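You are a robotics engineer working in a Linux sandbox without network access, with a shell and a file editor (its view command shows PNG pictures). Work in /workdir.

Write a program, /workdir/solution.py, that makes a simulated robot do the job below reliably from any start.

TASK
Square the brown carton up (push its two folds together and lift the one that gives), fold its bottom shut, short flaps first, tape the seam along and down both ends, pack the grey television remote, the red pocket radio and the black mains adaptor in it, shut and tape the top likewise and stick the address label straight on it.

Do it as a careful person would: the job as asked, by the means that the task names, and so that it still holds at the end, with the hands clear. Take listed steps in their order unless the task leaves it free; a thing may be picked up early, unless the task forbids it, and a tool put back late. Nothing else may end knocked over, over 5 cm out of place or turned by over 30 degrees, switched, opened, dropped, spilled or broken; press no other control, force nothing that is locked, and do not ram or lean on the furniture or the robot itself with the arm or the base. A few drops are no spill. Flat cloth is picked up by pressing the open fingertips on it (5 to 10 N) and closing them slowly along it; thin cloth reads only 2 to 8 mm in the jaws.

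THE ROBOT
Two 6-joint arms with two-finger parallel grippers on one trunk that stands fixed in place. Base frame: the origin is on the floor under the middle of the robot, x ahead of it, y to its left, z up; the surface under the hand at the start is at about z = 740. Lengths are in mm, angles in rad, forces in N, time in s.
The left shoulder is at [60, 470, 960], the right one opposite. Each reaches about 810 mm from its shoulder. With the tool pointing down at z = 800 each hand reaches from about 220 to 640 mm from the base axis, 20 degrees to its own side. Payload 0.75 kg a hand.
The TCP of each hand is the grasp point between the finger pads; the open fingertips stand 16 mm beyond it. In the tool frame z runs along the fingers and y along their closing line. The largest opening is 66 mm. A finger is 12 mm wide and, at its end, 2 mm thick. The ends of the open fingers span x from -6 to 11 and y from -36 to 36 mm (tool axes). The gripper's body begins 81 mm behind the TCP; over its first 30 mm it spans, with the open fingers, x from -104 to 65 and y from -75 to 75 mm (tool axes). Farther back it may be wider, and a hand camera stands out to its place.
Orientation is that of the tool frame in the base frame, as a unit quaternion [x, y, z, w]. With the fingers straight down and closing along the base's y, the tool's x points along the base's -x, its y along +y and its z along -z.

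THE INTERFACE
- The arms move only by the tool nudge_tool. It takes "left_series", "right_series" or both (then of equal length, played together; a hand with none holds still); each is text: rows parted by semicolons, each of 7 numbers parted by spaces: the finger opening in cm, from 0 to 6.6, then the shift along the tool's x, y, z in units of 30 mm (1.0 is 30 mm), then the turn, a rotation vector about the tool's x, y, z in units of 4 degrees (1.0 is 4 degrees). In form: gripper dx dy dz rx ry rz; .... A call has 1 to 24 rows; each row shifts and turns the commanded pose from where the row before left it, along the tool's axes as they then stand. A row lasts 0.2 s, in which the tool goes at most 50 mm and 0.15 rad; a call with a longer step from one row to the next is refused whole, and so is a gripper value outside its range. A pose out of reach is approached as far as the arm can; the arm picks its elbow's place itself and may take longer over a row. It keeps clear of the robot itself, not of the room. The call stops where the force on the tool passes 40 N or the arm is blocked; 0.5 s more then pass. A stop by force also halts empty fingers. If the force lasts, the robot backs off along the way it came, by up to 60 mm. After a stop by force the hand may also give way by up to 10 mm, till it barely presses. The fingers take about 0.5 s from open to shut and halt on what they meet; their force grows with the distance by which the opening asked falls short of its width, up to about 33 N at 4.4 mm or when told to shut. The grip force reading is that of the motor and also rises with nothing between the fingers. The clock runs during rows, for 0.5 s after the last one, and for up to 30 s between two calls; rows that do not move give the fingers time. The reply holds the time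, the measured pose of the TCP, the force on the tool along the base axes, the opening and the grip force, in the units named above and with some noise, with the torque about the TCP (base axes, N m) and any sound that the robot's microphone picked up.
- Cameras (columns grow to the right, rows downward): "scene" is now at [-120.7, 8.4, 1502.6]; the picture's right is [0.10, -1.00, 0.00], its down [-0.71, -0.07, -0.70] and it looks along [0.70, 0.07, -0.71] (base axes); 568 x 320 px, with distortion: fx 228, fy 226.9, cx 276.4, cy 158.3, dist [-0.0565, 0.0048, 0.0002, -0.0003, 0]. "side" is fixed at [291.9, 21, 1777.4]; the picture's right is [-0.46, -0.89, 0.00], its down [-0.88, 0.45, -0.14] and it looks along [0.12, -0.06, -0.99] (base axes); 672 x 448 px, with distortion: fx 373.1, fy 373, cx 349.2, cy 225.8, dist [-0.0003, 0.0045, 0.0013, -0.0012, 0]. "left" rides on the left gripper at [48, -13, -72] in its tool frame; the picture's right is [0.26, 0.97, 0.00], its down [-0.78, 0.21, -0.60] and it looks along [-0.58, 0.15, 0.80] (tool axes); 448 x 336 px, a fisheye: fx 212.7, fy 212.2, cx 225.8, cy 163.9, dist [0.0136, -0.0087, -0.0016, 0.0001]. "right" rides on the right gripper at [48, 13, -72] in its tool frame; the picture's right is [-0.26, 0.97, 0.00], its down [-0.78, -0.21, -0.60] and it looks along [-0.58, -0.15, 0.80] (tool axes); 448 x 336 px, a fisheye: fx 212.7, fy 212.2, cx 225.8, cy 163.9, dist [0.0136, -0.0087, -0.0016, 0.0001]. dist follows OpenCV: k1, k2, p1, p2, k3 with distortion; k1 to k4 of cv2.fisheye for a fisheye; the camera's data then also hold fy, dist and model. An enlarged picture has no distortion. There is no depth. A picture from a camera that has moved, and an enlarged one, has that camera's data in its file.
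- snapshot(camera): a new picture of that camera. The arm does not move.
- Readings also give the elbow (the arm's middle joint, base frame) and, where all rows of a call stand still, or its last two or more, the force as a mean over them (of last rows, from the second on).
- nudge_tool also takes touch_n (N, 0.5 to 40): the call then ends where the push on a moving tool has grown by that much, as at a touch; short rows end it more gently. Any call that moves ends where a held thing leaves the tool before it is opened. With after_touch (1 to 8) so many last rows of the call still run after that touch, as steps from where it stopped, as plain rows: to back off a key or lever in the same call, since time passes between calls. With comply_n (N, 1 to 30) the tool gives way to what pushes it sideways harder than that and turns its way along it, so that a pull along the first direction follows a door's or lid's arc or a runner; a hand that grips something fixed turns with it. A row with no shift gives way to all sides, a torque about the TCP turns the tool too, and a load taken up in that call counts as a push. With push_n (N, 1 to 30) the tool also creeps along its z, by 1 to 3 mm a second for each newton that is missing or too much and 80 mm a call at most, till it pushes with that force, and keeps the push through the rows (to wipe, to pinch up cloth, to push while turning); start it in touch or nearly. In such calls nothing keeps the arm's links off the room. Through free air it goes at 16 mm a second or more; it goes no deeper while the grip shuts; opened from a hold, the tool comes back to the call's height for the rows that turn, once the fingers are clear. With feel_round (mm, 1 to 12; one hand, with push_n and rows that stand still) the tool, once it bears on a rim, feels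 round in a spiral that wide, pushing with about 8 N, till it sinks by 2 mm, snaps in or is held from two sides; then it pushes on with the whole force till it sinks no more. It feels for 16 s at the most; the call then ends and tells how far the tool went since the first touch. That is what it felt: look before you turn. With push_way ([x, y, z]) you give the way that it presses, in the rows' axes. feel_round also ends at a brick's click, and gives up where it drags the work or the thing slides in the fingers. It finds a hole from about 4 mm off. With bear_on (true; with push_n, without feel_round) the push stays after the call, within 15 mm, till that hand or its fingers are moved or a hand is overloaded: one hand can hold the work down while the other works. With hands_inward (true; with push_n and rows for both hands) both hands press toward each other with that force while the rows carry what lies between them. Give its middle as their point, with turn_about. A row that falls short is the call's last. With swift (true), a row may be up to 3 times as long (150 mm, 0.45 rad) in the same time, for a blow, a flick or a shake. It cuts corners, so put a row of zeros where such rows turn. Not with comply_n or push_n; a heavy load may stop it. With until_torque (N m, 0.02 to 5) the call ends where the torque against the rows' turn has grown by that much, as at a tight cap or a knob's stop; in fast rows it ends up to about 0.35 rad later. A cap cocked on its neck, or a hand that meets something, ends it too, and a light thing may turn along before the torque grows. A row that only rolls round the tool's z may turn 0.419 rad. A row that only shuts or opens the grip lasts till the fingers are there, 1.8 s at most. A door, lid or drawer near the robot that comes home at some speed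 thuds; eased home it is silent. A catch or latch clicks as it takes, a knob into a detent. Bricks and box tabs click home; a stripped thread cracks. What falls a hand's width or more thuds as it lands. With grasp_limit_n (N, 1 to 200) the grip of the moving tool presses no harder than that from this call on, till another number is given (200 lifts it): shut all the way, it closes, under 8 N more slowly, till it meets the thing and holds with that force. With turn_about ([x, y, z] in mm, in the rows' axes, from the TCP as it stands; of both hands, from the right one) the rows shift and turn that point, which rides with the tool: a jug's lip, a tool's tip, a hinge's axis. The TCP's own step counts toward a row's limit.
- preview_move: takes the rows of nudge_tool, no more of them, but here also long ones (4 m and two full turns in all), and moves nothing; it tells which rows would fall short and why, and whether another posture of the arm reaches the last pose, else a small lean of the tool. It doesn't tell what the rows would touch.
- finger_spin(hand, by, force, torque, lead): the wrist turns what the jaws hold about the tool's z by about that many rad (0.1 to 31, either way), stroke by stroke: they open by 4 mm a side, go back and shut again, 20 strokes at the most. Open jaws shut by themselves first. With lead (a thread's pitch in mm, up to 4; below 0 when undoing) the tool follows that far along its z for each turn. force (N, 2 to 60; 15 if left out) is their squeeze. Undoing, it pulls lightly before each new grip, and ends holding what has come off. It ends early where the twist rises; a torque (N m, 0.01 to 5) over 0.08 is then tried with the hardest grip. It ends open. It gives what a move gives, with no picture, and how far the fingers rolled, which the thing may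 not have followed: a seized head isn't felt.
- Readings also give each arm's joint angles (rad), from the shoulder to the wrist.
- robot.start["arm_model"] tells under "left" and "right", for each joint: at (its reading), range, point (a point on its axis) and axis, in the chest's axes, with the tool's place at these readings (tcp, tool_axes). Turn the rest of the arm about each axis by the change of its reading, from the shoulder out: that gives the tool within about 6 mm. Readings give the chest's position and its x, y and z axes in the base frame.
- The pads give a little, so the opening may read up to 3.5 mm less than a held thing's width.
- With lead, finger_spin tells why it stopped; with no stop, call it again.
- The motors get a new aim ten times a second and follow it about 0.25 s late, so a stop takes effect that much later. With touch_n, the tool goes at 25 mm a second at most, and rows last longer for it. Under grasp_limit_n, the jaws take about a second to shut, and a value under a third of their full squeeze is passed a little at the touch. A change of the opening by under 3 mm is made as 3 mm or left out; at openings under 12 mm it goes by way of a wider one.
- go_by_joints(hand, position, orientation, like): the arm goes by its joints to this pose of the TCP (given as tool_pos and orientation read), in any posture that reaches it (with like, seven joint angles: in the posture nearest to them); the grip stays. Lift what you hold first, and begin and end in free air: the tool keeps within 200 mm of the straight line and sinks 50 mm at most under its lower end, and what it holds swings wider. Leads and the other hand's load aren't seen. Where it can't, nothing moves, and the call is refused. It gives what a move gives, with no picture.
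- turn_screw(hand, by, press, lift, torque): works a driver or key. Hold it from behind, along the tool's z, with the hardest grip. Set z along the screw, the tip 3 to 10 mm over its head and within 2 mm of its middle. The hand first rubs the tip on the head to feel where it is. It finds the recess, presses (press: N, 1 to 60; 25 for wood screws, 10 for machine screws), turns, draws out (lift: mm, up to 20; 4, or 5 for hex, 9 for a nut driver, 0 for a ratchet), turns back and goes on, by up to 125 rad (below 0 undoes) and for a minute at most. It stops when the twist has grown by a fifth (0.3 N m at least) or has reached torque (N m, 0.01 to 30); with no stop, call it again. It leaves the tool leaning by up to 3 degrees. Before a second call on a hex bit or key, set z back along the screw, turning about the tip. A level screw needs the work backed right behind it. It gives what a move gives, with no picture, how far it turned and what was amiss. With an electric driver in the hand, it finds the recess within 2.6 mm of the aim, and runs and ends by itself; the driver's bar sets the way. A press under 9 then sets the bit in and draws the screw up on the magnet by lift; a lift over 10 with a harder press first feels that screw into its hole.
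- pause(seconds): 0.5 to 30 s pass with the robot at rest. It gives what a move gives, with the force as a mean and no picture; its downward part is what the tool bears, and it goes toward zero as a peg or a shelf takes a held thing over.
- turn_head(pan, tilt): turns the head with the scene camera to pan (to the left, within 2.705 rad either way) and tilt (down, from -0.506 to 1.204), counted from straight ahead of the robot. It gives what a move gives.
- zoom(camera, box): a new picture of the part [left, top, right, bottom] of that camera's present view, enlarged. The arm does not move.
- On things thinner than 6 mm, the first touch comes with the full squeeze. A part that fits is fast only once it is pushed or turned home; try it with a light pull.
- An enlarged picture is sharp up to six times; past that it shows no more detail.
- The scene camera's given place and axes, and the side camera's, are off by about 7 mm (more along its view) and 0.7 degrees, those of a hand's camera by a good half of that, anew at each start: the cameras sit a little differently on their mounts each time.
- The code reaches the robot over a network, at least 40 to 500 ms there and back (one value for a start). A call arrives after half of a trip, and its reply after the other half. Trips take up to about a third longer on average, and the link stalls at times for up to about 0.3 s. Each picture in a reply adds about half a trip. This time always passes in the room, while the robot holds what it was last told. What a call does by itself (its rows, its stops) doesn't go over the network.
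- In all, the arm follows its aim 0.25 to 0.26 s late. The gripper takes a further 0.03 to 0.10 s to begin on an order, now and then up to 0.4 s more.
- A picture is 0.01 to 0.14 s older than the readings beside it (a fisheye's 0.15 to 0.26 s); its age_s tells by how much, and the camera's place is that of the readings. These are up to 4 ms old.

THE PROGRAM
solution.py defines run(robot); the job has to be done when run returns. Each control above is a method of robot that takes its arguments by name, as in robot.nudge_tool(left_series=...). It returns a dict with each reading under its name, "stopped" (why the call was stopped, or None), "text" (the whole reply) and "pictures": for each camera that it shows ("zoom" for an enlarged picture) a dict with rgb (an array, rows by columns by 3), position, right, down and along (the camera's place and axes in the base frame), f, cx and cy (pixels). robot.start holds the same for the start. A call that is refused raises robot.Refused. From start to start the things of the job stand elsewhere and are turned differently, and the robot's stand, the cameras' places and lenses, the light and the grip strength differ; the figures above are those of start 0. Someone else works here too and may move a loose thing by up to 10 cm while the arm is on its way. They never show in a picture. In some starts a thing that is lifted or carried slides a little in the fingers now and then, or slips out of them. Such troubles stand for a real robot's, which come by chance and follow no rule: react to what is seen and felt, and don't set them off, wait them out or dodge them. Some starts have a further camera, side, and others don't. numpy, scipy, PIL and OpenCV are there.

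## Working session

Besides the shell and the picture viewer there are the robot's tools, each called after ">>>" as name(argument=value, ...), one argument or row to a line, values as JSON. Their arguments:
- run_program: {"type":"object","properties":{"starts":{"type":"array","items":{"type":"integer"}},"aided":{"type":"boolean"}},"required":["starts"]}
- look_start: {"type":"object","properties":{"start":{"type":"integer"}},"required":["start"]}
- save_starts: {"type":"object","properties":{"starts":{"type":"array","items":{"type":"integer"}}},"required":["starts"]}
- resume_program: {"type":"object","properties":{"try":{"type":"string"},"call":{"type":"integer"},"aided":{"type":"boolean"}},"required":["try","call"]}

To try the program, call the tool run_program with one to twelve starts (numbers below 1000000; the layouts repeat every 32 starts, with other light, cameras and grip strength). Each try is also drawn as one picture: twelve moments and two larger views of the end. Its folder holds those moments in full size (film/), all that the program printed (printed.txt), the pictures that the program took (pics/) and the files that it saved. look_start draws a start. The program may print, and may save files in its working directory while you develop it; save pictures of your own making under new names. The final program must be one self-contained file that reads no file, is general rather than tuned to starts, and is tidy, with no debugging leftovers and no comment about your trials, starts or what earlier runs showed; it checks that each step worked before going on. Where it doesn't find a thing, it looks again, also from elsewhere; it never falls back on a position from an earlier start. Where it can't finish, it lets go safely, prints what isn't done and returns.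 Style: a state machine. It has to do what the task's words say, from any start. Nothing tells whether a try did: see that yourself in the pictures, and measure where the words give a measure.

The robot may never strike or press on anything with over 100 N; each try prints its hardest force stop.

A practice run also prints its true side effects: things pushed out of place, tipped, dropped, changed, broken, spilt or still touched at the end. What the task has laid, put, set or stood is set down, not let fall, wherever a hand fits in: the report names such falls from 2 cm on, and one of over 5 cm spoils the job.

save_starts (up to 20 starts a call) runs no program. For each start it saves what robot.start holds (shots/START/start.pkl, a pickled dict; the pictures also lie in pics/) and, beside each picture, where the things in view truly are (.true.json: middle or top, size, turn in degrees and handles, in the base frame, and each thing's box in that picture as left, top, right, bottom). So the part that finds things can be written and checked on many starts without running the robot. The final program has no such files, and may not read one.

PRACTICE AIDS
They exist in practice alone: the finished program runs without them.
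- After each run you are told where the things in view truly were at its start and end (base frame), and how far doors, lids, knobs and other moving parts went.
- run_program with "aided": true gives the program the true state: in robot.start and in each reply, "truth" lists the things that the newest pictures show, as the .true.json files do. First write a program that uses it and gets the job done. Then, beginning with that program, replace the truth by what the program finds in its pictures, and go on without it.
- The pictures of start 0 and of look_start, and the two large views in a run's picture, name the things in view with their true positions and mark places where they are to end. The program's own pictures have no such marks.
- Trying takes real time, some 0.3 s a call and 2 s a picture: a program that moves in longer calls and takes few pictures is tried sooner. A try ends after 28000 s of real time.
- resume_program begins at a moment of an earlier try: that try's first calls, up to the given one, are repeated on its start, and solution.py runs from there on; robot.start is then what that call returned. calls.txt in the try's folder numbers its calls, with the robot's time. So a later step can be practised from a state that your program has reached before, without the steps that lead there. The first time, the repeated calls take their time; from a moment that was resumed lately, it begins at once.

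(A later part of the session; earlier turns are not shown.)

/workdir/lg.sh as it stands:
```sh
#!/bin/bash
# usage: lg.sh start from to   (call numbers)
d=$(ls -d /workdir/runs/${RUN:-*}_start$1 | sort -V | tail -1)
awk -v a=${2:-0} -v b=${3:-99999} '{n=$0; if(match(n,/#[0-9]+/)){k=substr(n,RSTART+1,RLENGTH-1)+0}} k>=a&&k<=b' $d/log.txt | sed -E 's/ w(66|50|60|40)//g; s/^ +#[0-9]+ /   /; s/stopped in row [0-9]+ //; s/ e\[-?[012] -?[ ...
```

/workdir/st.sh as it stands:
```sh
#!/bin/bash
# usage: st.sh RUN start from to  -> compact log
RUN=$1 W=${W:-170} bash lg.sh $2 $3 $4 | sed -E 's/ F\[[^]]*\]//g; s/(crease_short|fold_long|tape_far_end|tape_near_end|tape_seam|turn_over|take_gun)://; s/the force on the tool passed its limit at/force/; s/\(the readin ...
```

View /workdir/m.png

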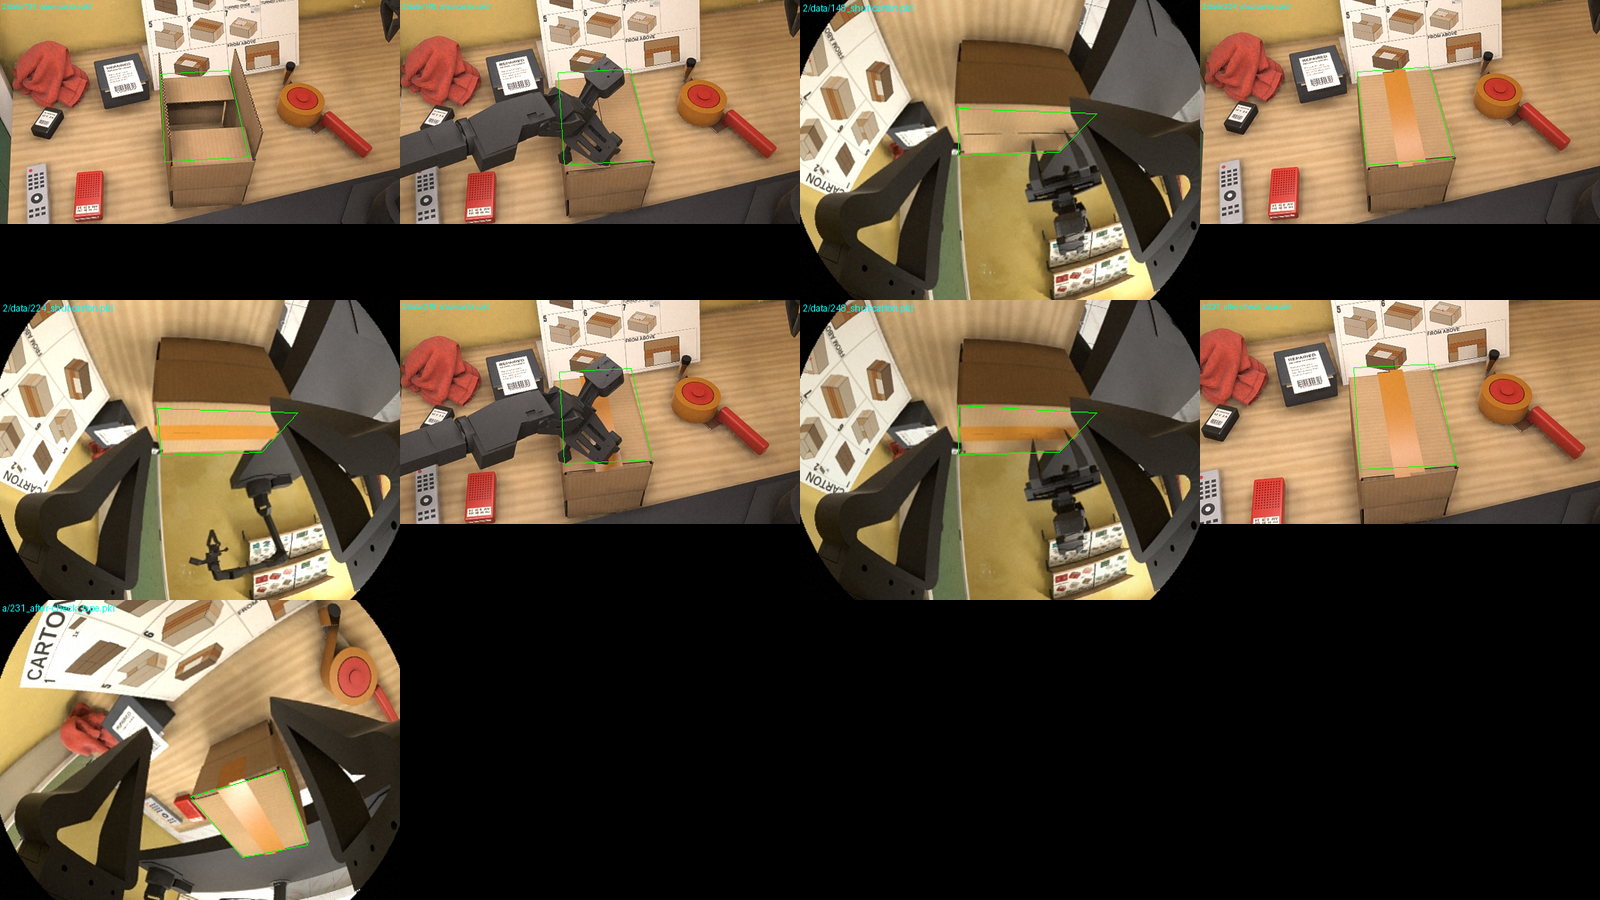

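```bash
cd /workdir; sed -n 104,186p src/c_vision.py; sed -n 1,81p src/d_eyes.py; head -50 runs/094_start242/log.txt | cut -c1-200; cat dev.py | head -120
```

```text
# ---------------------------------------------------------------- self-calibration

HAND_ERROR = np.r_[4, 4, 4, np.array([0.5, 0.5, 0.5, 1.2, 0.5, 0.7, 3, 3, 3]) * DEG]
USUAL_ERROR = np.r_[HAND_ERROR, HAND_ERROR, 7, 7, 7, np.full(3, 0.7 * DEG)]


def matches(views):
    """Rows of two views' numbers and the rays along which they see the same detail."""
    sift, features, found = cv2.SIFT_create(1200, contrastThreshold=0.02), [], []
    for view in views:
        points, looks = sift.detectAndCompute(cv2.cvtColor(view.rgb, cv2.COLOR_RGB2GRAY), None)
        require(len(points) > 1, 'the %s camera shows nothing' % view.camera)
        pixels = np.array([point.pt for point in points]) - 0.25
        features.append((pixels, np.sqrt(looks / looks.sum(1, keepdims=True)), view.rays(pixels)))
    for i, j in itertools.combinations(range(len(views)), 2):
        (pixels_a, looks_a, rays_a), (pixels_b, looks_b, rays_b) = features[i], features[j]
        base = views[j].position - views[i].position
        if np.linalg.norm(base) < 20:
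            continue
        alike = looks_a @ looks_b.T
        two = np.argpartition(-alike, 1, 1)[:, :2]
        apart, partner = np.sqrt(2 - 2 * np.take_along_axis(alike, two, 1).clip(max=1)), two[:, 0]
        sure = (apart[:, 0] < 0.75 * apart[:, 1]) & (alike.argmax(0)[partner] == np.arange(len(alike)))
        if views[i].camera == views[j].camera:
            sure &= np.linalg.norm(pixels_a - pixels_b[partner], axis=1) > 4
        rays_a, rays_b = rays_a[sure], rays_b[partner[sure]]
        a, b = rays_a @ views[i].axes.T, rays_b @ views[j].axes.T
        cos = (a * b).sum(1)
        depth = np.array([a @ base - cos * (b @ base), cos * (a @ base) - b @ base]) / (1 - cos**2 + 1e-9)
        gap = np.linalg.norm(depth[0, :, None] * a - depth[1, :, None] * b - base, axis=1)
        meet = (depth.min(0) > 120) & (depth.max(0) < 1500) & (gap < 15 + 0.14 * depth.min(0))
        found.append(np.c_[np.tile([i, j], (meet.sum(), 1)), rays_a[meet], rays_b[meet]])
    return np.vstack(found)


def camera_errors(views):
    """The errors of joints and camera mounts with which the rays meet best, and how many pairs then do."""
    pairs = matches(views)
    i, j = pairs[:, :2].T.astype(int)

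    def errors(x):
        return dict(zip(HANDS + ('scene',), np.split(x * USUAL_ERROR, (12, 24))))

    def misses(x):
        for view in views:
            view.correct(errors(x))
        places, axes = np.array([view.position for view in views]), np.array([view.axes for view in views])
        a, b = np.einsum('nij,nj->ni', axes[i], pairs[:, 2:5]), np.einsum('nij,nj->ni', axes[j], pairs[:, 5:])
        base = places[j] - places[i]
        return 212 * (np.cross(a, b) * base).sum(1) / np.sqrt((np.cross(base, a)**2 + np.cross(base, b)**2).sum(1))

    x = np.zeros(len(USUAL_ERROR))
    for scale in np.repeat([10, 4, 1.5, 0.6], 3):
        miss = misses(x)
        weight = 0.25 / (scale**2 + miss**2)
        change = np.stack([(misses(x + step) - miss) * 1000 for step in np.eye(len(x)) / 1000], 1)
        x = x - np.linalg.solve(change.T @ (change * weight[:, None]) + np.eye(len(x)), change.T @ (weight * miss) + x)
    return errors(x), (abs(misses(x)) < 1).sum()


# ---------------------------------------------------------------- shapes

def line(*corners, piece=35):
    """The straight pieces of a line through the corners."""
    pieces = []
    for a, b in zip(corners, corners[1:]):
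        points = np.linspace(a, b, max(1, round(np.linalg.norm(np.subtract(a, b)) / piece)) + 1)
        pieces += zip(points, points[1:])
    return np.array(pieces)


def rectangle(length, width, up, middle=(0, 0), piece=30):
    corners = (1, 1), (1, -1), (-1, -1), (-1, 1), (1, 1)
    return line(*[(middle[0] + length * a / 2, middle[1] + width * b / 2, up) for a, b in corners], piece=piece)


def circle(radius, up):
    return line(*[radius * heading(angle) + up * Z for angle in range(0, 361, 30)])


def spots(*outlines):
    return np.concatenate(outlines).mean(1)



# ---------------------------------------------------------------- finding things

# Postures in which the hand cameras see the bench from many sides, with the wrists turned in many ways.
SURVEY = {'left': [[0.75, 0.69, 0.86, 0.07, 1.81, -0.43], [0.82, 0.71, 0.84, -0.33, 1.86, -0.97],
                   [0.12, -0.15, 2.07, 0.88, 1.42, -0.94], [0.16, -0.06, 2.2, 0.81, 0.98, -1.67],
                   [0.48, -0.3, 2.12, -0.25, 0.37, -2.18], [1.39, -0.41, 2.36, -1.02, 1.37, -0.13],
                   [1.2, 0.07, 1.9, -0.4, 1.04, 0.42]],
          'right': [[1.29, 0.09, 2.05, -0.71, 1.47, 0.67], [0.82, 0.65, 1.23, -0.66, 1.76, -0.77],
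                    [-0.07, 0.18, 1.79, 0.27, 1.25, -1.79], [-0.36, -0.63, 2.7, 0.74, 0.8, -1.98],
                    [0.89, -1.07, 2.67, -0.88, 1.11, -1.15], [-0.28, -0.41, 2.06, 0.37, 1.68, -0.62],
                    [0.71, -0.39, 2.55, 0.93, 0.39, -0.2]]}
# The height at which each thing is looked for, how far it may be turned and how wide a close picture of it is.
SOUGHT = {'remote': (TABLE, 180, 300), 'radio': (TABLE, 180, 300), 'adaptor': (TABLE, 180, 300), 'label': (815, 30, 260),
          'gun': (770, 60, 480), 'flat carton': (TABLE, 30, 480)}
FROM_THE_RIGHT = 215 * heading(-75), 28
BENCH = (640, -300, 830), (600, 10, 770), (380, 20, 750), (400, -330, 750)


class Eyes:
    """Takes pictures and finds the things in them."""

    def __init__(self, arms):
        self.arms = arms
        self.errors = dict(left=np.zeros(12), right=np.zeros(12), scene=np.zeros(6))
        self.scene = None
        self.seen = {}

    def snapshot(self, camera):
        picture = self.arms.call('snapshot', camera=camera)['pictures'][camera]
        return View(picture, camera, self.arms.read(camera) if camera in HANDS else None).correct(self.errors)

    def look(self, point, size):
        """An enlarged scene picture that is about size mm wide and high at a point."""
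        scene = self.scene
        half = size / 2 * scene.focal / ((point - scene.position) @ scene.axes[:, 2])
        middle = scene.pixels(np.array(point, float))
        box = np.clip(np.r_[middle - half, middle + half], 0, np.tile(scene.rgb.shape[1::-1], 2))
        picture = self.arms.call('zoom', camera='scene', box=[int(side) for side in box])['pictures']['zoom']
        return View(picture, 'scene').correct(self.errors)

    def look_twice(self, point, size):
        """The enlarged scene picture together with one from the right side."""
        return Views(self.look(point, size), self.glance(point, *FROM_THE_RIGHT))

    def calibrate(self):
        """Finds the joints' offsets and the cameras' true places from pictures of the bench."""
        arms, views = self.arms, []
        arms.call('turn_head', pan=-0.25, tilt=0.85)
        for postures_ in zip(*SURVEY.values()):
            paths = {h: swing(arms.aim[h], np.array(q)) for h, q in zip(HANDS, postures_)}
            arms.play({h: path + path[-1:] * 2 for h, path in paths.items()}, dict.fromkeys(HANDS, 66))
            views += [self.snapshot(h) for h in HANDS]
        arms.park()
        self.scene = self.snapshot('scene')
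        views += [self.look(point, 480) for point in BENCH]
        errors, meeting = camera_errors(views)
        require(meeting > 400, 'the pictures do not agree')
        self.errors = errors
        self.scene.correct(errors)
        for h in HANDS:
            arms.aim[h] = arms.aim[h] + errors[h][6:] - arms.offset[h]
            arms.offset[h] = errors[h][6:]

    def glance(self, point, side=None, lean=0):
        """A picture of a point from the right hand, held above it and to one side, its fingers leaning towards the point."""
        arms = self.arms
        outward = unit(at_height(point - SHOULDER['right'], 0))
        side = -170 * outward if side is None else side
        stands = [at_height(point + side - back * outward, 1030) for back in range(0, 200, 20)]
        fingers = [rot(np.cross(outward, Z), tilt) @ rot(np.cross(Z, side), lean) @ -Z for tilt in (0, 12, 24)]
        poses = [(p, frame(z, np.cross(point - p, z)) @ rot(Z, turn)) for turn in (0, 20, -20) for p in stands for z in fingers]
        unflipped = [pose for pose in poses if any(q[4] > 0.3 and abs(q[3]) < 1.6 for q in postures('right', *pose, 8))]
        require(unflipped, 'the right hand cannot look at %s' % np.round(point))
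        arms.fly({'right': unflipped[0]})
        arms.grip('right', 66, rows=2)
        view = self.snapshot('right')
        arms.park('right')
        return view

== survey call 0 t 0
#2 survey:86 |L[410 123 958] e[1 -2 9] F[-20 20 -8] w66 |R[269 -249 946] e[-0 1 3] F[4 15 -2] w66 ||
#5 survey:86 |L[440 160 967] e[0 -2 10] F[1 -2 3] w66 |R[446 -245 932] e[1 2 9] F[-14 -14 -1] w66
#8 survey:86 |L[317 273 1029] e[-1 0 5] F[13 -1 2] w66 |R[440 -440 923] e[1 2 4] F[16 -0 -1] w66
#11 survey:86 |L[365 288 939] e[0 -1 7] F[2 1 8] w66 |R[295 -447 925] e[-1 0 3] F[11 -4 2] w66
#14 survey:86 |L[453 287 1074] e[-3 2 7] F[2 0 -6] w66 |R[274 -440 1027] e[-1 1 4] F[5 -1 -6] w66
#18 survey:86 |L[275 293 1035] e[-0 0 6] F[4 -12 2] w66 |R[268 -450 1041] e[-1 -1 3] F[-8 4 -8] w66
#21 survey:86 |L[270 130 946] e[0 -1 8] F[-7 11 -1] w66 |R[267 -204 950] e[-0 1 8] F[2 -3 4] w66
#24 survey:86 |L[328 401 1059] e[-1 -0 4] F[1 -2 -9] w66 |R[329 -539 1056] e[-0 -1 1] F[-10 4 -8] w66
offsets [-1.6 0.1 0.1 2.6 2.2 1.3] [0.6 1.0 -0.3 -0.6 -2.3 -1.9]
  #33 see label (2) [577 -41] y4 s0.96
== arrange call 33 t 40
  #35 see flat carton (2) [390 -181] y-12 s0.57
  #37 see remote (2) [331 178] y2 s0.84
  #39 see radio (2) [361 97] y174 s0.87
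  #41 see adaptor (2) [524 154] y-30 s0.79
  #43 see gun (2) [430 -459] y19 s0.90
#44 slide:148 |R[385 -199 830] e[-1 1 -0] F[-10 -9 3] w66
#45 slide:149 |R[384 -198 765] e[-2 2 0] F[2 3 6] w66
#46 slide:150 |R[387 -203 747] e[1 -2 0] F[-1 1 8] w66
#47 slide:151 |R[387 -203 747] e[0 -0 0] F[5 6 20] w66
#48 slide:152 |R[376 -200 747] e[-2 1 -0] F[-14 -8 17] w65
#49 slide:153 |R[379 -202 835] e[1 -1 -3] F[-1 0 -8] w66
#50 slide:154 |R[328 -540 1055] e[-1 -2 0] F[12 -2 5] w66
== arrange call 50 t 65
  #51 see flat carton (1) [376 -181] y-8 s0.57
  #52 see remote (1) [330 178] y2 s0.83
  #53 see radio (1) [361 97] y-186 s0.87
  #54 see adaptor (1) [522 155] y-29 s0.79
  #55 see gun (1) [430 -459] y20 s0.89
== square call 55 t 65
#56 square:170 |L[402 17 800] e[-1 1 -0] F[-14 17 2] w40 |R[350 -365 800] e[-1 -0 -0] F[2 -1 7] w21
#58 square:173 |L[403 15 753] e[-0 -0 1] F[5 -5 4] w40 |R[350 -363 757] e[-1 1 1] F[2 1 7] w21
#59 square:174 |L[402 16 738] e[-1 0 -0] F[-14 17 6] w40 |R[351 -365 743] e[-0 -1 -0] F[-0 1 7] w21
#60 square:175 |R[357 -341 775] e[1 -10 -5] F[-2 -12 -11] w24
#61 square:177 |R[383 -185 893] e[7 0 13] F[-7 -8 10] w22 |L[404 19 759] e[1 7 -11] F[15 -9 -14] w40
#62 square:179 |R[383 -181 892] e[7 4 17] F[8 4 23] w22
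#63 square:180 |L[422 152 916] e[1 -1 -4] F[-3 0 -9] w40
#64 square:181 |R[386 -109 852] e[1 2 4] F[-9 -9 3] w21
#66 square:183 |R[370 -222 891] e[-0 3 5] F[8 9 5] w21
#67 square:184 |R[370 -234 984] e[1 0 -2] F[1 2 -9] w21
#68 square:185 |L[328 400 1054] e[-0 -1 -1] F[13 -5 4] w66 |R[329 -538 1053] e[0 1 -2] F[12 -2 4] w66
== stand call 68 t 102
  #69 see opened carton (1) [377 -127] y-7 s0.69 lean-4
  #70 see remote (1) [330 178] y2 s0.83
  #73 see radio (3) [306 72] y-186 s0.87
  #74 see adaptor (1) [525 153] y-28 s0.79
#75 stand:215 |R[233 -113 1008] e[-0 -4 -3] F[0 -13 0] w50
#76 stand:216 |R[231 -109 890] e[-2 0 -1] F[-1 1 4] w50
#77 stand:217 |R[304 -119 891] e[2 -1 -0] F[0 14 -10] w50
"""Dev harness: loads src/*.py into one namespace, adds logging, truth and stage snapshots."""
import os,re,sys,glob,pickle,threading,time,traceback,types,builtins
_m=types.ModuleType('job'); sys.modules['job']=_m; NS=_m.__dict__
for f in sorted(glob.glob('/workdir/src/*.py')): exec(compile(open(f).read(),f,'exec'),NS)
globals().update({k:v for k,v in NS.items() if not k.startswith('__')})
import util
def f0(v): return '['+' '.join('%.0f'%x for x in np.ravel(v))+']'
def f1(v): return '['+' '.join('%.1f'%x for x in np.ravel(v))+']'
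def f2(v): return '['+' '.join('%.2f'%x for x in np.ravel(v))+']'
def watchdog(limit):
    def kill(): time.sleep(limit); builtins.print('WATCHDOG',flush=True); os._exit(3)
    threading.Thread(target=kill,daemon=True).start()
class Spy:
    """Wraps the robot: counts calls, keeps the truth, logs."""
    def __init__(s,robot,limit):
        watchdog(limit); s.r=robot; s.start=robot.start; s.Refused=robot.Refused; s.n=0; s.out=open('log.txt','w'); s.truth={}; s.t=robot.start.get('time_s',0)
        s.no=int(re.search(r'start(\d+)',os.getcwd()).group(1)); s.take(robot.start); s.cams={}; s.job=None; s.watch={}; s.last=''
    def log(s,*a): builtins.print(*a,file=s.out,flush=True)
    def take(s,r):
        s.t=r.get('time_s',s.t)
        for t in r.get('truth') or []: s.truth[t['name'].replace('brown carton ','')]=dict(t,t=s.t)
        return r
    def __getattr__(s,name):
        def f(**k):
            s.n+=1; r=s.take(getattr(s.r,name)(**k))
            e=[l for l in r['text'].split('\n') if l.startswith('heard')]
            if r.get('stopped'): e.append('STOP '+str(r['stopped'])[:90])
            if e: s.log('     #%d '%s.n+' / '.join(e)[:200])
            return r
        return f
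    def rep(s,tag,hands=('left','right'),box=True):
        a=s.job.arms; t='#%d %s'%(s.n,tag)
        for h in hands:
            p,R=a.pose(h); c,C=a.target(h); tip=p+16*R[:,2]
            G_=GUNS[-1] if GUNS and s.job.state=='tape' else Gun(a,s.job.box)
            if s.job.state=='tape' and h=='right': tip=G_.lid.local(G_.roller())
            g=s.truth.get('red tape gun')
            if s.job.state in('take_gun','tape','return_gun') and h=='right' and g and g['t']==s.t and a.width(h)<35:
                G=R@G_.hold().T; c0=np.array(g['centre'],float); d=G.T@(np.array(g['handles'][0])-c0); an=wrap(azimuth(d)-azimuth([-93,-17]))
                bn=np.degrees(np.arctan2(d[2]-1,np.hypot(d[0],d[1]))); N=c0+G@rot(Z,an)@rot(Y,bn)@[140,-51,1]; B=true_place(s.truth if 'inside' in s.truth else {'inside':dict(top=[368,-187,748],yaw=-12)},'box')[1]
                t+=' gun%s a%.0f b%.0f T%.2f d%.0f'%(f0(B.local(N)-[0,0,s.job.box.origin[2]+3.5-TABLE] if s.job.state=='tape' else G.T@(N-G_.roller())),an,bn,np.array(a.reply['right_wrist_torque'])@R[:,2],G_.twist)
            t+=' |%s%s e%s F%s w%.0f'%(h[0].upper(),f0(tip),f0(p-c),f0(a.reply[h+'_ft_force']),a.width(h))
        b=s.box() if box else ''
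        s.log(t+(b if b!=s.last else '')); s.last=b
    def dump(s):
        cams={k:dict(v,rgb=np.zeros(v['rgb'].shape[:2]+(0,))) for k,v in s.cams.items()}
        j=s.job; d=dict(arms={k:v for k,v in j.arms.__dict__.items() if k!='robot'},job={k:v for k,v in j.__dict__.items() if k not in('arms','eyes','put_back')},
            eyes={k:v for k,v in j.eyes.__dict__.items() if k not in('arms','S','v')},n=s.n,t=s.t,truth=s.truth,cams=cams)
        d['arms']['reply']={k:v for k,v in j.arms.reply.items() if k!='pictures'}
        pickle.dump(d,open('/workdir/state/%s_%d.pkl'%(os.path.basename(os.getcwd()),s.n),'wb'))
    def box(s):
        T=s.truth; t=' ||'; new=lambda n:n in T and T[n]['t']==s.t
        if new('inside'): t+=' in%s y%.0f'%(f0(T['inside']['top']),wrap(T['inside']['yaw'],180))
        elif new('brown carton'): c=T['brown carton']; t+=' C%s y%.0f'%(f0(c['centre']),c['yaw'])
        if new('brown carton') and T['brown carton']['tilt']!=90: t+=' t%s'%T['brown carton']['tilt']
        for n in ('left wall','right wall','back wall'):
            if new(n): t+=' sq%.0f'%(T[n]['now'] if n[0]!='b' else 180-T[n]['now']); break
        for n in sorted(T):
            if 'flap' in n and 'brown' not in n and new(n) and abs(T[n]['now'])>1.5 and abs(T[n]['now']-90)>1.5: t+=' %s%.0f'%(''.join(w[0] for w in n.split()[:2]),T[n]['now'])
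        if 'label' in s.job.state and new('address label'): c=T['address label']; t+=' L%s y%.0f t%s'%(f0(s.job.box.local(np.array(c['centre']))),wrap(c['yaw']+90-s.job.box.yaw),c.get('tilt'))
        if s.job.state=='fetch_gun' and new('red tape gun'): g=T['red tape gun']; t=' || G%s y%.0f t%s h%s'%(f0(g['centre']),g['yaw'],g['tilt'],f0(g['handles'][0]))
        if s.job.state=='pack':
            for k,n in NAMES.items():
                if new(n) and T[n]['centre']!=s.__dict__.get(k): t+=' %s%s y%.0f'%(k[:3],f0(T[n]['centre']),wrap(T[n]['yaw']+90,180)); s.__dict__[k]=T[n]['centre']
        return t
    def look(s,P,size,cam='side'):
        try:
            if cam not in s.cams: s.cams[cam]=s.snapshot(camera=cam)['pictures'][cam]
        except s.Refused: return s.look(P,size,'scene')
        p=s.cams[cam]; uv=util.project(p,P)[0]; hw=size/2*p['f']/((np.asarray(P)-p['position'])@p['along'])
        H,W=p['rgb'].shape[:2]; hw=min(hw,W/2); hh=hw*H/W
        u=np.clip(uv[0],hw,W-hw); v=np.clip(uv[1],hh,H-hh)
        s.zoom(camera=cam,box=[max(0,int(u-hw)),max(0,int(v-hh)),min(W,int(u+hw)),min(H,int(v+hh))])
_play=Arms.play
GUNS=[]; _gi=Gun.__init__
def gi(s,*a):
    _gi(s,*a)
    if sys._getframe(1).f_code.co_name=='tape': GUNS.append(s)
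Gun.__init__=gi
def play(self,paths,*a,**k):
    r=_play(self,paths,*a,**k); S=self.robot
    fr=[f for f in traceback.extract_stack() if f.filename.endswith('job.py')]
    fr=[f for f in fr if f.name not in('creep','roll','bear')] or fr
    tag='%s:%d'%(fr[-1].name,fr[-1].lineno) if fr else '?'
    S.rep(tag,list(paths))
    w=S.watch.get(S.job.state)
    if w: S.look(self.tip(list(paths)[-1]) if len(w)>2 else S.job.site.at(up=100),*w[:2])
    return r
Arms.play=play
NAMES={'remote':'grey television remote','radio':'red pocket radio','adaptor':'black mains adaptor'}
RealEyes=Eyes
def keep(S,kind,views,**k):
    for v in views: v.slopes={}; v.shades={}
    os.makedirs('data',exist_ok=True)
    pickle.dump(dict(kind=kind,views=[{a:b for a,b in v.__dict__.items()} for v in views],truth=S.truth,t=S.t,state=S.job.state,upright=S.job.upright,site=S.job.site and (S.job.site.origin,S.job.site.yaw),
        poses={h:S.job.arms.pose(h) for h in HANDS},gauge=np.zeros(3) if S.job.eyes.gauge is None else S.job.eyes.gauge,start=S.no,**k),open('data/%03d_%s.pkl'%(S.n,kind),'wb'))
def data(pattern):
    for f in sorted(glob.glob('/workdir/runs/%s.pkl'%pattern)):
        d=pickle.load(open(f,'rb')); vs=[]
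        for a in d['views']: v=View.__new__(View); v.__dict__.update(a); v.shades={}; vs.append(v)
        d['views']=vs; d['file']=f[14:]; yield d
def true_place(T,k):
    if k in ITEMS: t=T[NAMES[k]]; return t,Place(at_height(t['centre'],TABLE),wrap(t['yaw']+90,180))
    if k=='label': t=T['address label']; return t,Place(at_height(t['centre'],815),t['yaw']+90)
    if k=='gun': t=T['red tape gun']; return t,Place(at_height(np.array(t['centre'])+rot(Z,t['yaw'])@[30,8,1],770),t['yaw'])
    if k=='fallen gun': t=T['red tape gun']; return t,Place(at_height(np.array(t['centre'])+rot(Z,t['yaw'])@[30,0,1],TABLE),t['yaw'])
    c=T['inside']; y=c['yaw']+90
    if k=='flat carton': return c,Place(at_height(np.array(c['top'])+40*heading(y)-76.5*heading(y+90),TABLE),y)
    if k=='opened carton': return c,Place(at_height(np.array(c['top'])+40*heading(y),TABLE),y)
    return c,Place(at_height(c['top'],TABLE),wrap(c['yaw'],180))
class TrueEyes(RealEyes):
    """The real eyes, with a log and a store of their pictures."""
    def __init__(s,arms): RealEyes.__init__(s,arms); s.S=arms.robot; s.v=[]; s.gauge=None
    def snapshot(s,c): v=RealEyes.snapshot(s,c); s.v.append(v); return v
    def look(s,*a): v=RealEyes.look(s,*a); s.v.append(v); return v
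    def calibrate(s): RealEyes.calibrate(s); s.v=[]; s.S.log('offsets',f1(s.errors['left'][6:]/DEG),f1(s.errors['right'][6:]/DEG))
    def flush(s,kind,p=None):
        if s.v: keep(s.S,kind.replace(' ','-'),s.v,place=p and p.__dict__,box=s.S.job.box and s.S.job.box.__dict__,flaps=s.S.job.flaps)
        s.v=[]
    def note(s,name,f,*a,**k):
```

```bash
cd /workdir; for s in 242 248 245; do echo == $s; awk '/== tape call/{n++} n==1' runs/094_start$s/log.txt | sed -n '30,66p' | cut -c1-130 | grep -v "^== \|see " ; done; grep -E "see (shut|open) carton" runs/094_start242/log.txt | tail -22; sed -n 1,58p src/b_things.py
```

```text
== 242
#183 tape_seam:508 |R[52 2 11] e[-0 -0 6] F[16 1 -3] w22
#184 tape_seam:508 |R[51 2 11] e[-2 -0 8] F[8 1 4] w22
     #185 heard: rip
#185 tape_seam:509 |R[32 1 10] e[0 -2 6] F[15 1 -3] w22
#186 tape_seam:511 |L[291 -172 960] e[-1 1 0] F[-1 4 -9] w60
#187 tape_seam:512 |L[378 -124 932] e[3 1 7] F[3 -6 6] w20
#188 tape_seam:513 |L[374 -124 912] e[-0 1 -1] F[4 -7 6] w20
#189 tape_seam:514 |L[375 -123 911] e[1 1 -1] F[7 -14 19] w20
     #190 heard: rip
#190 tape_seam:515 |R[-14 3 15] e[-3 -2 12] F[11 2 2] w22
     #191 heard: rip
#191 tape_seam:516 |R[-53 1 11] e[-3 -0 6] F[14 3 -6] w22
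     #192 heard: rip
#192 tape_seam:517 |R[-96 -0 11] e[0 -2 6] F[13 6 -4] w22
     #193 heard: rip
#193 tape_seam:519 |R[-105 0 12] e[0 -2 6] F[12 6 -4] w22
#194 tape_seam:521 |R[-135 -7 -11] e[3 -3 -0] F[2 -2 10] w22
#195 tape_near_end:525 |R[-132 0 -8] e[-1 0 -1] F[-8 -11 4] w22
#196 tape_near_end:527 |R[-125 2 -8] e[-3 1 1] F[-8 -8 1] w22
#197 tape_near_end:527 |R[-127 2 -10] e[-2 2 0] F[1 15 -13] w24
#198 tape_near_end:527 |R[-128 1 -10] e[-3 1 1] F[4 14 -16] w25
#199 tape_near_end:527 |R[-130 1 -12] e[-4 1 -0] F[-1 14 -11] w26
#200 tape_near_end:527 |R[-129 2 -26] e[-3 1 1] F[-6 2 8] w26
#201 tape_near_end:527 |R[-131 1 -30] e[-3 1 -1] F[-1 9 -10] w26
#202 tape_near_end:527 |R[-131 2 -42] e[-4 2 1] F[-0 1 10] w27
#203 tape_near_end:527 |R[-131 3 -57] e[-4 2 1] F[-5 5 10] w27
#204 tape_near_end:527 |R[-134 3 -60] e[-5 2 0] F[-6 5 10] w27
     #205 heard: snap
#205 tape_near_end:530 |R[-131 2 -58] e[-4 2 -0] F[-6 1 -27] w27
#206 tape_near_end:534 |R[-136 0 -48] e[1 2 0] F[7 10 -18] w24
#207 tape_near_end:535 |R[-142 -5 51] e[1 -0 -6] F[2 6 -14] w24
#208 rise:81 |L[376 -123 985] e[2 1 3] F[-2 3 -8] w20
#209 return_gun:543 |L[331 400 1060] e[2 -2 5] F[12 -4 6] w66
#211 rise:81 |R[76 -168 1144] e[1 0 -6] F[7 6 -16] w24
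#212 return_gun:547 |R[441 -419 1194] e[0 2 -7] F[-13 5 -5] w22
#213 return_gun:548 |R[441 -420 981] e[-0 1 -2] F[-11 4 2] w22
== 248
     #183 heard: rip
#183 tape_seam:508 |R[55 1 9] e[3 -3 9] F[18 3 -2] w22
     #184 heard: rip
#184 tape_seam:509 |R[35 2 10] e[3 -2 10] F[16 3 -0] w22
#185 tape_seam:511 |L[350 -175 958] e[-1 0 -2] F[-10 25 -6] w60
#186 tape_seam:512 |L[430 -125 922] e[-2 1 -3] F[7 -11 4] w20
#187 tape_seam:513 |L[433 -125 915] e[1 1 2] F[1 -2 6] w20
#188 tape_seam:514 |L[433 -124 915] e[0 1 -1] F[8 -13 21] w20
     #189 heard: rip, rip
#189 tape_seam:515 |R[-6 5 13] e[3 -1 14] F[12 3 1] w22
     #190 heard: rip, rip
#190 tape_seam:516 |R[-46 4 11] e[4 -1 9] F[12 2 -3] w22
     #191 heard: rip
#191 tape_seam:517 |R[-94 4 10] e[3 -1 9] F[12 4 -4] w22
     #192 heard: rip
#192 tape_seam:519 |R[-104 5 11] e[3 -0 10] F[11 4 -4] w22
#193 tape_seam:521 |R[-137 4 -8] e[2 4 2] F[1 0 7] w22
#194 tape_near_end:525 |R[-133 -0 -8] e[-1 -1 0] F[-2 3 7] w22
#195 tape_near_end:527 |R[-125 0 -9] e[-2 -1 1] F[-12 -6 2] w22
#196 tape_near_end:527 |R[-126 1 -12] e[-2 -0 -1] F[5 9 -8] w23
     #197 heard: rip
#197 tape_near_end:527 |R[-129 1 -14] e[-3 -1 -1] F[2 13 -14] w24
     #198 heard: rip
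#198 tape_near_end:527 |R[-128 0 -26] e[-3 -1 1] F[-3 1 7] w24
#199 tape_near_end:527 |R[-131 0 -30] e[-4 -1 -0] F[-2 8 -3] w25
     #200 heard: rip
#200 tape_near_end:527 |R[-130 1 -42] e[-4 -1 1] F[-4 4 7] w25
#201 tape_near_end:527 |R[-130 -0 -60] e[-3 -2 -0] F[-3 2 7] w25
#202 tape_near_end:530 |R[-128 1 -58] e[-4 -1 -1] F[-6 1 -20] w25
     #203 heard: snap
#203 tape_near_end:530 |R[-130 1 -56] e[-5 -1 -0] F[-6 1 -18] w25
#204 tape_near_end:534 |R[-137 -1 -48] e[1 -2 1] F[10 7 -16] w25
#205 tape_near_end:535 |R[-143 -2 54] e[-2 -1 -5] F[1 2 -14] w25
#206 rise:81 |L[437 -123 985] e[3 2 -0] F[-18 25 -7] w20
#207 return_gun:543 |L[331 402 1058] e[2 1 3] F[11 -4 4] w66
#208 rise:81 |R[157 -149 1156] e[-2 -1 -6] F[6 0 -15] w25
== 245
#185 tape_seam:509 |R[34 1 13] e[1 -3 8] F[16 2 -1] w22
#186 tape_seam:511 |L[336 -226 973] e[2 -1 11] F[-4 8 -6] w60
#187 tape_seam:512 |L[416 -177 931] e[4 -0 6] F[2 -3 6] w20
#188 tape_seam:513 |L[413 -177 916] e[1 -1 3] F[11 -19 8] w20
#189 tape_seam:514 |L[414 -176 916] e[1 2 -0] F[-6 10 16] w20
     #190 heard: rip, rip
#190 tape_seam:515 |R[-8 8 14] e[1 -1 9] F[14 1 -1] w22
     #191 heard: rip, rip
#191 tape_seam:516 |R[-48 8 11] e[2 -2 5] F[13 2 -3] w22
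     #192 heard: rip
#192 tape_seam:517 |R[-95 8 11] e[2 -2 5] F[13 4 -5] w22
#193 tape_seam:519 |R[-106 8 12] e[1 -2 6] F[12 4 -4] w22
#194 tape_seam:521 |R[-136 6 -10] e[3 1 0] F[0 0 8] w22
#195 tape_near_end:525 |R[-133 6 -10] e[-1 -0 -2] F[-7 -4 3] w22
#196 tape_near_end:527 |R[-126 8 -10] e[-3 -1 -1] F[-14 -8 2] w22
#197 tape_near_end:527 |R[-128 8 -14] e[-2 0 -1] F[0 0 -18] w23
#198 tape_near_end:527 |R[-129 9 -13] e[-3 1 -0] F[4 3 -18] w23
     #199 heard: rip
#199 tape_near_end:527 |R[-130 8 -13] e[-3 1 0] F[7 6 -16] w24
#200 tape_near_end:527 |R[-129 8 -27] e[-4 -0 0] F[-2 3 8] w24
     #201 heard: rip
#201 tape_near_end:527 |R[-134 8 -33] e[-5 -0 -2] F[-1 8 -8] w25
#202 tape_near_end:527 |R[-133 9 -44] e[-6 -1 0] F[-3 4 9] w25
     #203 heard: rip
#203 tape_near_end:527 |R[-133 9 -59] e[-6 -1 1] F[-2 5 8] w25
#204 tape_near_end:530 |R[-133 8 -61] e[-5 -0 -2] F[-8 -0 -21] w25
     #205 heard: snap
#205 tape_near_end:530 |R[-133 7 -58] e[-7 -0 -2] F[-6 1 -21] w25
#206 tape_near_end:534 |R[-139 7 -51] e[0 -1 -1] F[11 7 -18] w24
#207 tape_near_end:535 |R[-142 5 54] e[-1 1 -5] F[2 1 -15] w24
#208 rise:81 |L[415 -175 988] e[2 2 2] F[2 -2 -7] w20
#209 return_gun:543 |L[331 402 1060] e[2 1 5] F[10 -3 4] w66
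#211 rise:81 |R[139 -167 1158] e[-2 0 -5] F[4 1 -15] w24
#212 return_gun:547 |R[472 -450 1195] e[-1 1 -5] F[-15 6 -6] w22
#213 return_gun:548 |R[471 -451 981] e[-2 1 -2] F[-12 7 3] w22
#214 return_gun:549 |R[474 -452 967] e[1 -0 -1] F[-13 6 3] w22
  #86 see open carton (1) [356 -177] y-10 s0.77 [-4 6 -0 -2]
  #109 see open carton (1) [353 -172] y-7 s0.72 [102 5 0 -3]
  #110 see open carton (1) [351 -174] y-9 s0.70 [101 4 -4 -1]
  #131 see open carton (1) [344 -179] y-9 s0.65 [89 86 -6 -3]
  #148 see shut carton (2) [345 -180] y-8 s0.39
  #224 see shut carton (2) [345 -180] y-9 s0.43
  #248 see shut carton (2) [345 -180] y-10 s0.40
  #326 see shut carton (2) [345 -181] y-9 s0.42
  #350 see shut carton (2) [345 -181] y-10 s0.41
  #432 see shut carton (2) [345 -178] y-9 s0.43
  #456 see shut carton (2) [345 -179] y-10 s0.41
  #535 see shut carton (2) [344 -171] y-8 s0.43
  #559 see shut carton (2) [345 -169] y-8 s0.40
  #637 see shut carton (2) [344 -164] y-8 s0.44
  #661 see shut carton (2) [345 -162] y-8 s0.41
  #740 see shut carton (2) [344 -159] y-8 s0.47
  #764 see shut carton (2) [344 -156] y-7 s0.40
  #846 see shut carton (2) [343 -157] y-8 s0.44
  #861 see shut carton (2) [344 -159] y-8 s0.44
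  #877 see shut carton (2) [343 -158] y-8 s0.45
  #892 see shut carton (2) [342 -155] y-7 s0.44
  #907 see shut carton (2) [344 -158] y-8 s0.45


# ---------------------------------------------------------------- the things of the job

HALF_LONG, HALF_WIDE, HALF_FLAT = 113.5, 78.5, 186.5
CARD, WALL, FLAP = 3.5, 92.0, 75.5
ITEMS = {'remote': (150, 44, 20), 'radio': (105, 56, 28), 'adaptor': (76, 46, 30)}
SEAM = [(along, CARD) for along in range(-100, 101, 10)]
# In the carton: across, turn, height over the floor, the hand's lean. Only the flat remote lies under the short flaps.
STOWED = {'remote': (36, 0, 0, 15), 'adaptor': (-26, 0, 0, -12), 'radio': (-11, -90, 30, 0)}
GRIP, OVER_THINGS = (0, 0, 9), 35 * Z
GUN_GRIP = np.array([-200.0, 34, -7])
GUN_TO_TOOL = np.diag([-1.0, 1, -1]) @ rot(Y, 22)
GUN_MASS, GUN_WEIGHT = np.array([80.0, 15, 0]), 3.8
ROLL_TO_ROLLER, ROLLER, HANDLE, HANDLE_DEPTH = (110, -59), 12.0, 23.0, 36.0
# How the gun can rest: how far it is rolled off its side plate, how far its nose points up, and its roll's height.
GUN_RESTS = [(0, 0, 30), (180, 0, 27), (270, 7, 58)] + [(90, pitch, 55) for pitch in range(21, -52, -9)]
HANDLE_END = np.array([-158.0, -25, 0])
OUT, TAPE_FORCE = HALF_LONG + ROLLER, 5.3


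class Place:
    """A level frame: its origin, u along the thing and away from the robot, v to the left."""

    def __init__(self, origin, yaw, **findings):
        self.__dict__.update(findings)
        self.origin = np.array(origin, float)
        self.yaw = yaw
        self.u, self.v = heading(yaw), heading(yaw + 90)

    def at(self, along=0.0, across=0.0, up=0.0):
        return self.origin + along * self.u + across * self.v + up * Z

    def local(self, p):
        return (p - self.origin) @ np.array([self.u, self.v, Z]).T

    def grid(self, alongs, acrosses, up=0.0):
        return np.array([self.at(along, across, up) for along in alongs for across in acrosses])

    def outline(self, length, width):
        steps = np.linspace(-0.5, 0.5, 11)
        return np.concatenate([self.grid(steps * length, (-width / 2, width / 2)), self.grid((-length / 2, length / 2), steps * width)])

    def distance(self, points, length, width):
        """From the nearest of the points to a rectangle about the origin, seen from above; below 0 for one inside."""
        beyond = abs(self.local(points)[:, :2]) - [length / 2, width / 2]
        return (np.linalg.norm(beyond.clip(0), axis=1) + beyond.max(1).clip(max=0)).min()


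def gap(items, name, points):
    """From the points to the nearest of the {name: place} things that go into the carton, but for the one named."""
    return min((place.distance(points, *ITEMS[other][:2]) for other, place in items.items() if other != name), default=np.inf)


def at_rest(rest, points):
    """Points of the gun, given from its roll's middle, as seen from the table under that."""
    roll, pitch, height = rest
    return points @ (rot(Y, -pitch) @ rot(X, -roll)).T + height * Z
```

```bash
cd /workdir; W=150 ./st.sh 094 251 359 384; ls runs/094_start251/pics | awk -F_ '$1>=370 && $1<=386'; cat runs/094_start251/printed.txt | tail
```

```text
   >> stowed adaptor [  3. -25.   0.] -1 0.83
#360 stow:794 |R[330 -538 1056]
== pack call 360 t 664
   see open carton (1) [354 -177] y-7 s0.59 [-0 -5 4 -34]
   see radio (1) [334 -387] y182 s0.83
#363 pick:731 |R[330 -438 946]
#364 pick:732 |R[335 -388 861]
#365 pick:733 |R[334 -388 860]
   see radio (1) [336 -387] y1 s0.85
#367 pick:734 |R[336 -386 786]
#368 pick:736 |R[336 -386 747]
#369 pick:739 |R[336 -386 747] w55
#370 pick:751 |R[336 -386 784] w55
#371 pick:754 |R[330 -436 943] w55
#372 stow:784 |R[355 -184 945] w55
#373 stow:786 |R[353 -188 811] w55
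#374 stow:787 |R[354 -187 784] w55
#375 stow:789 |R[353 -189 782]
#376 stow:790 |R[355 -183 945]
#377 stow:791 |R[355 -183 946]
   >> stowed radio [36. 59. 30.] -67 0.54
#379 stow:794 |R[330 -537 1054]
== pack call 379 t 696
   see open carton (1) [353 -183] y-10 s0.63 [6 -4 1 -28]
#384 lies_outside:720 |R[173 -436 1015]
382_zoom.json
382_zoom.png
383_zoom.json
383_zoom.png
384_zoom.json
384_zoom.png
```

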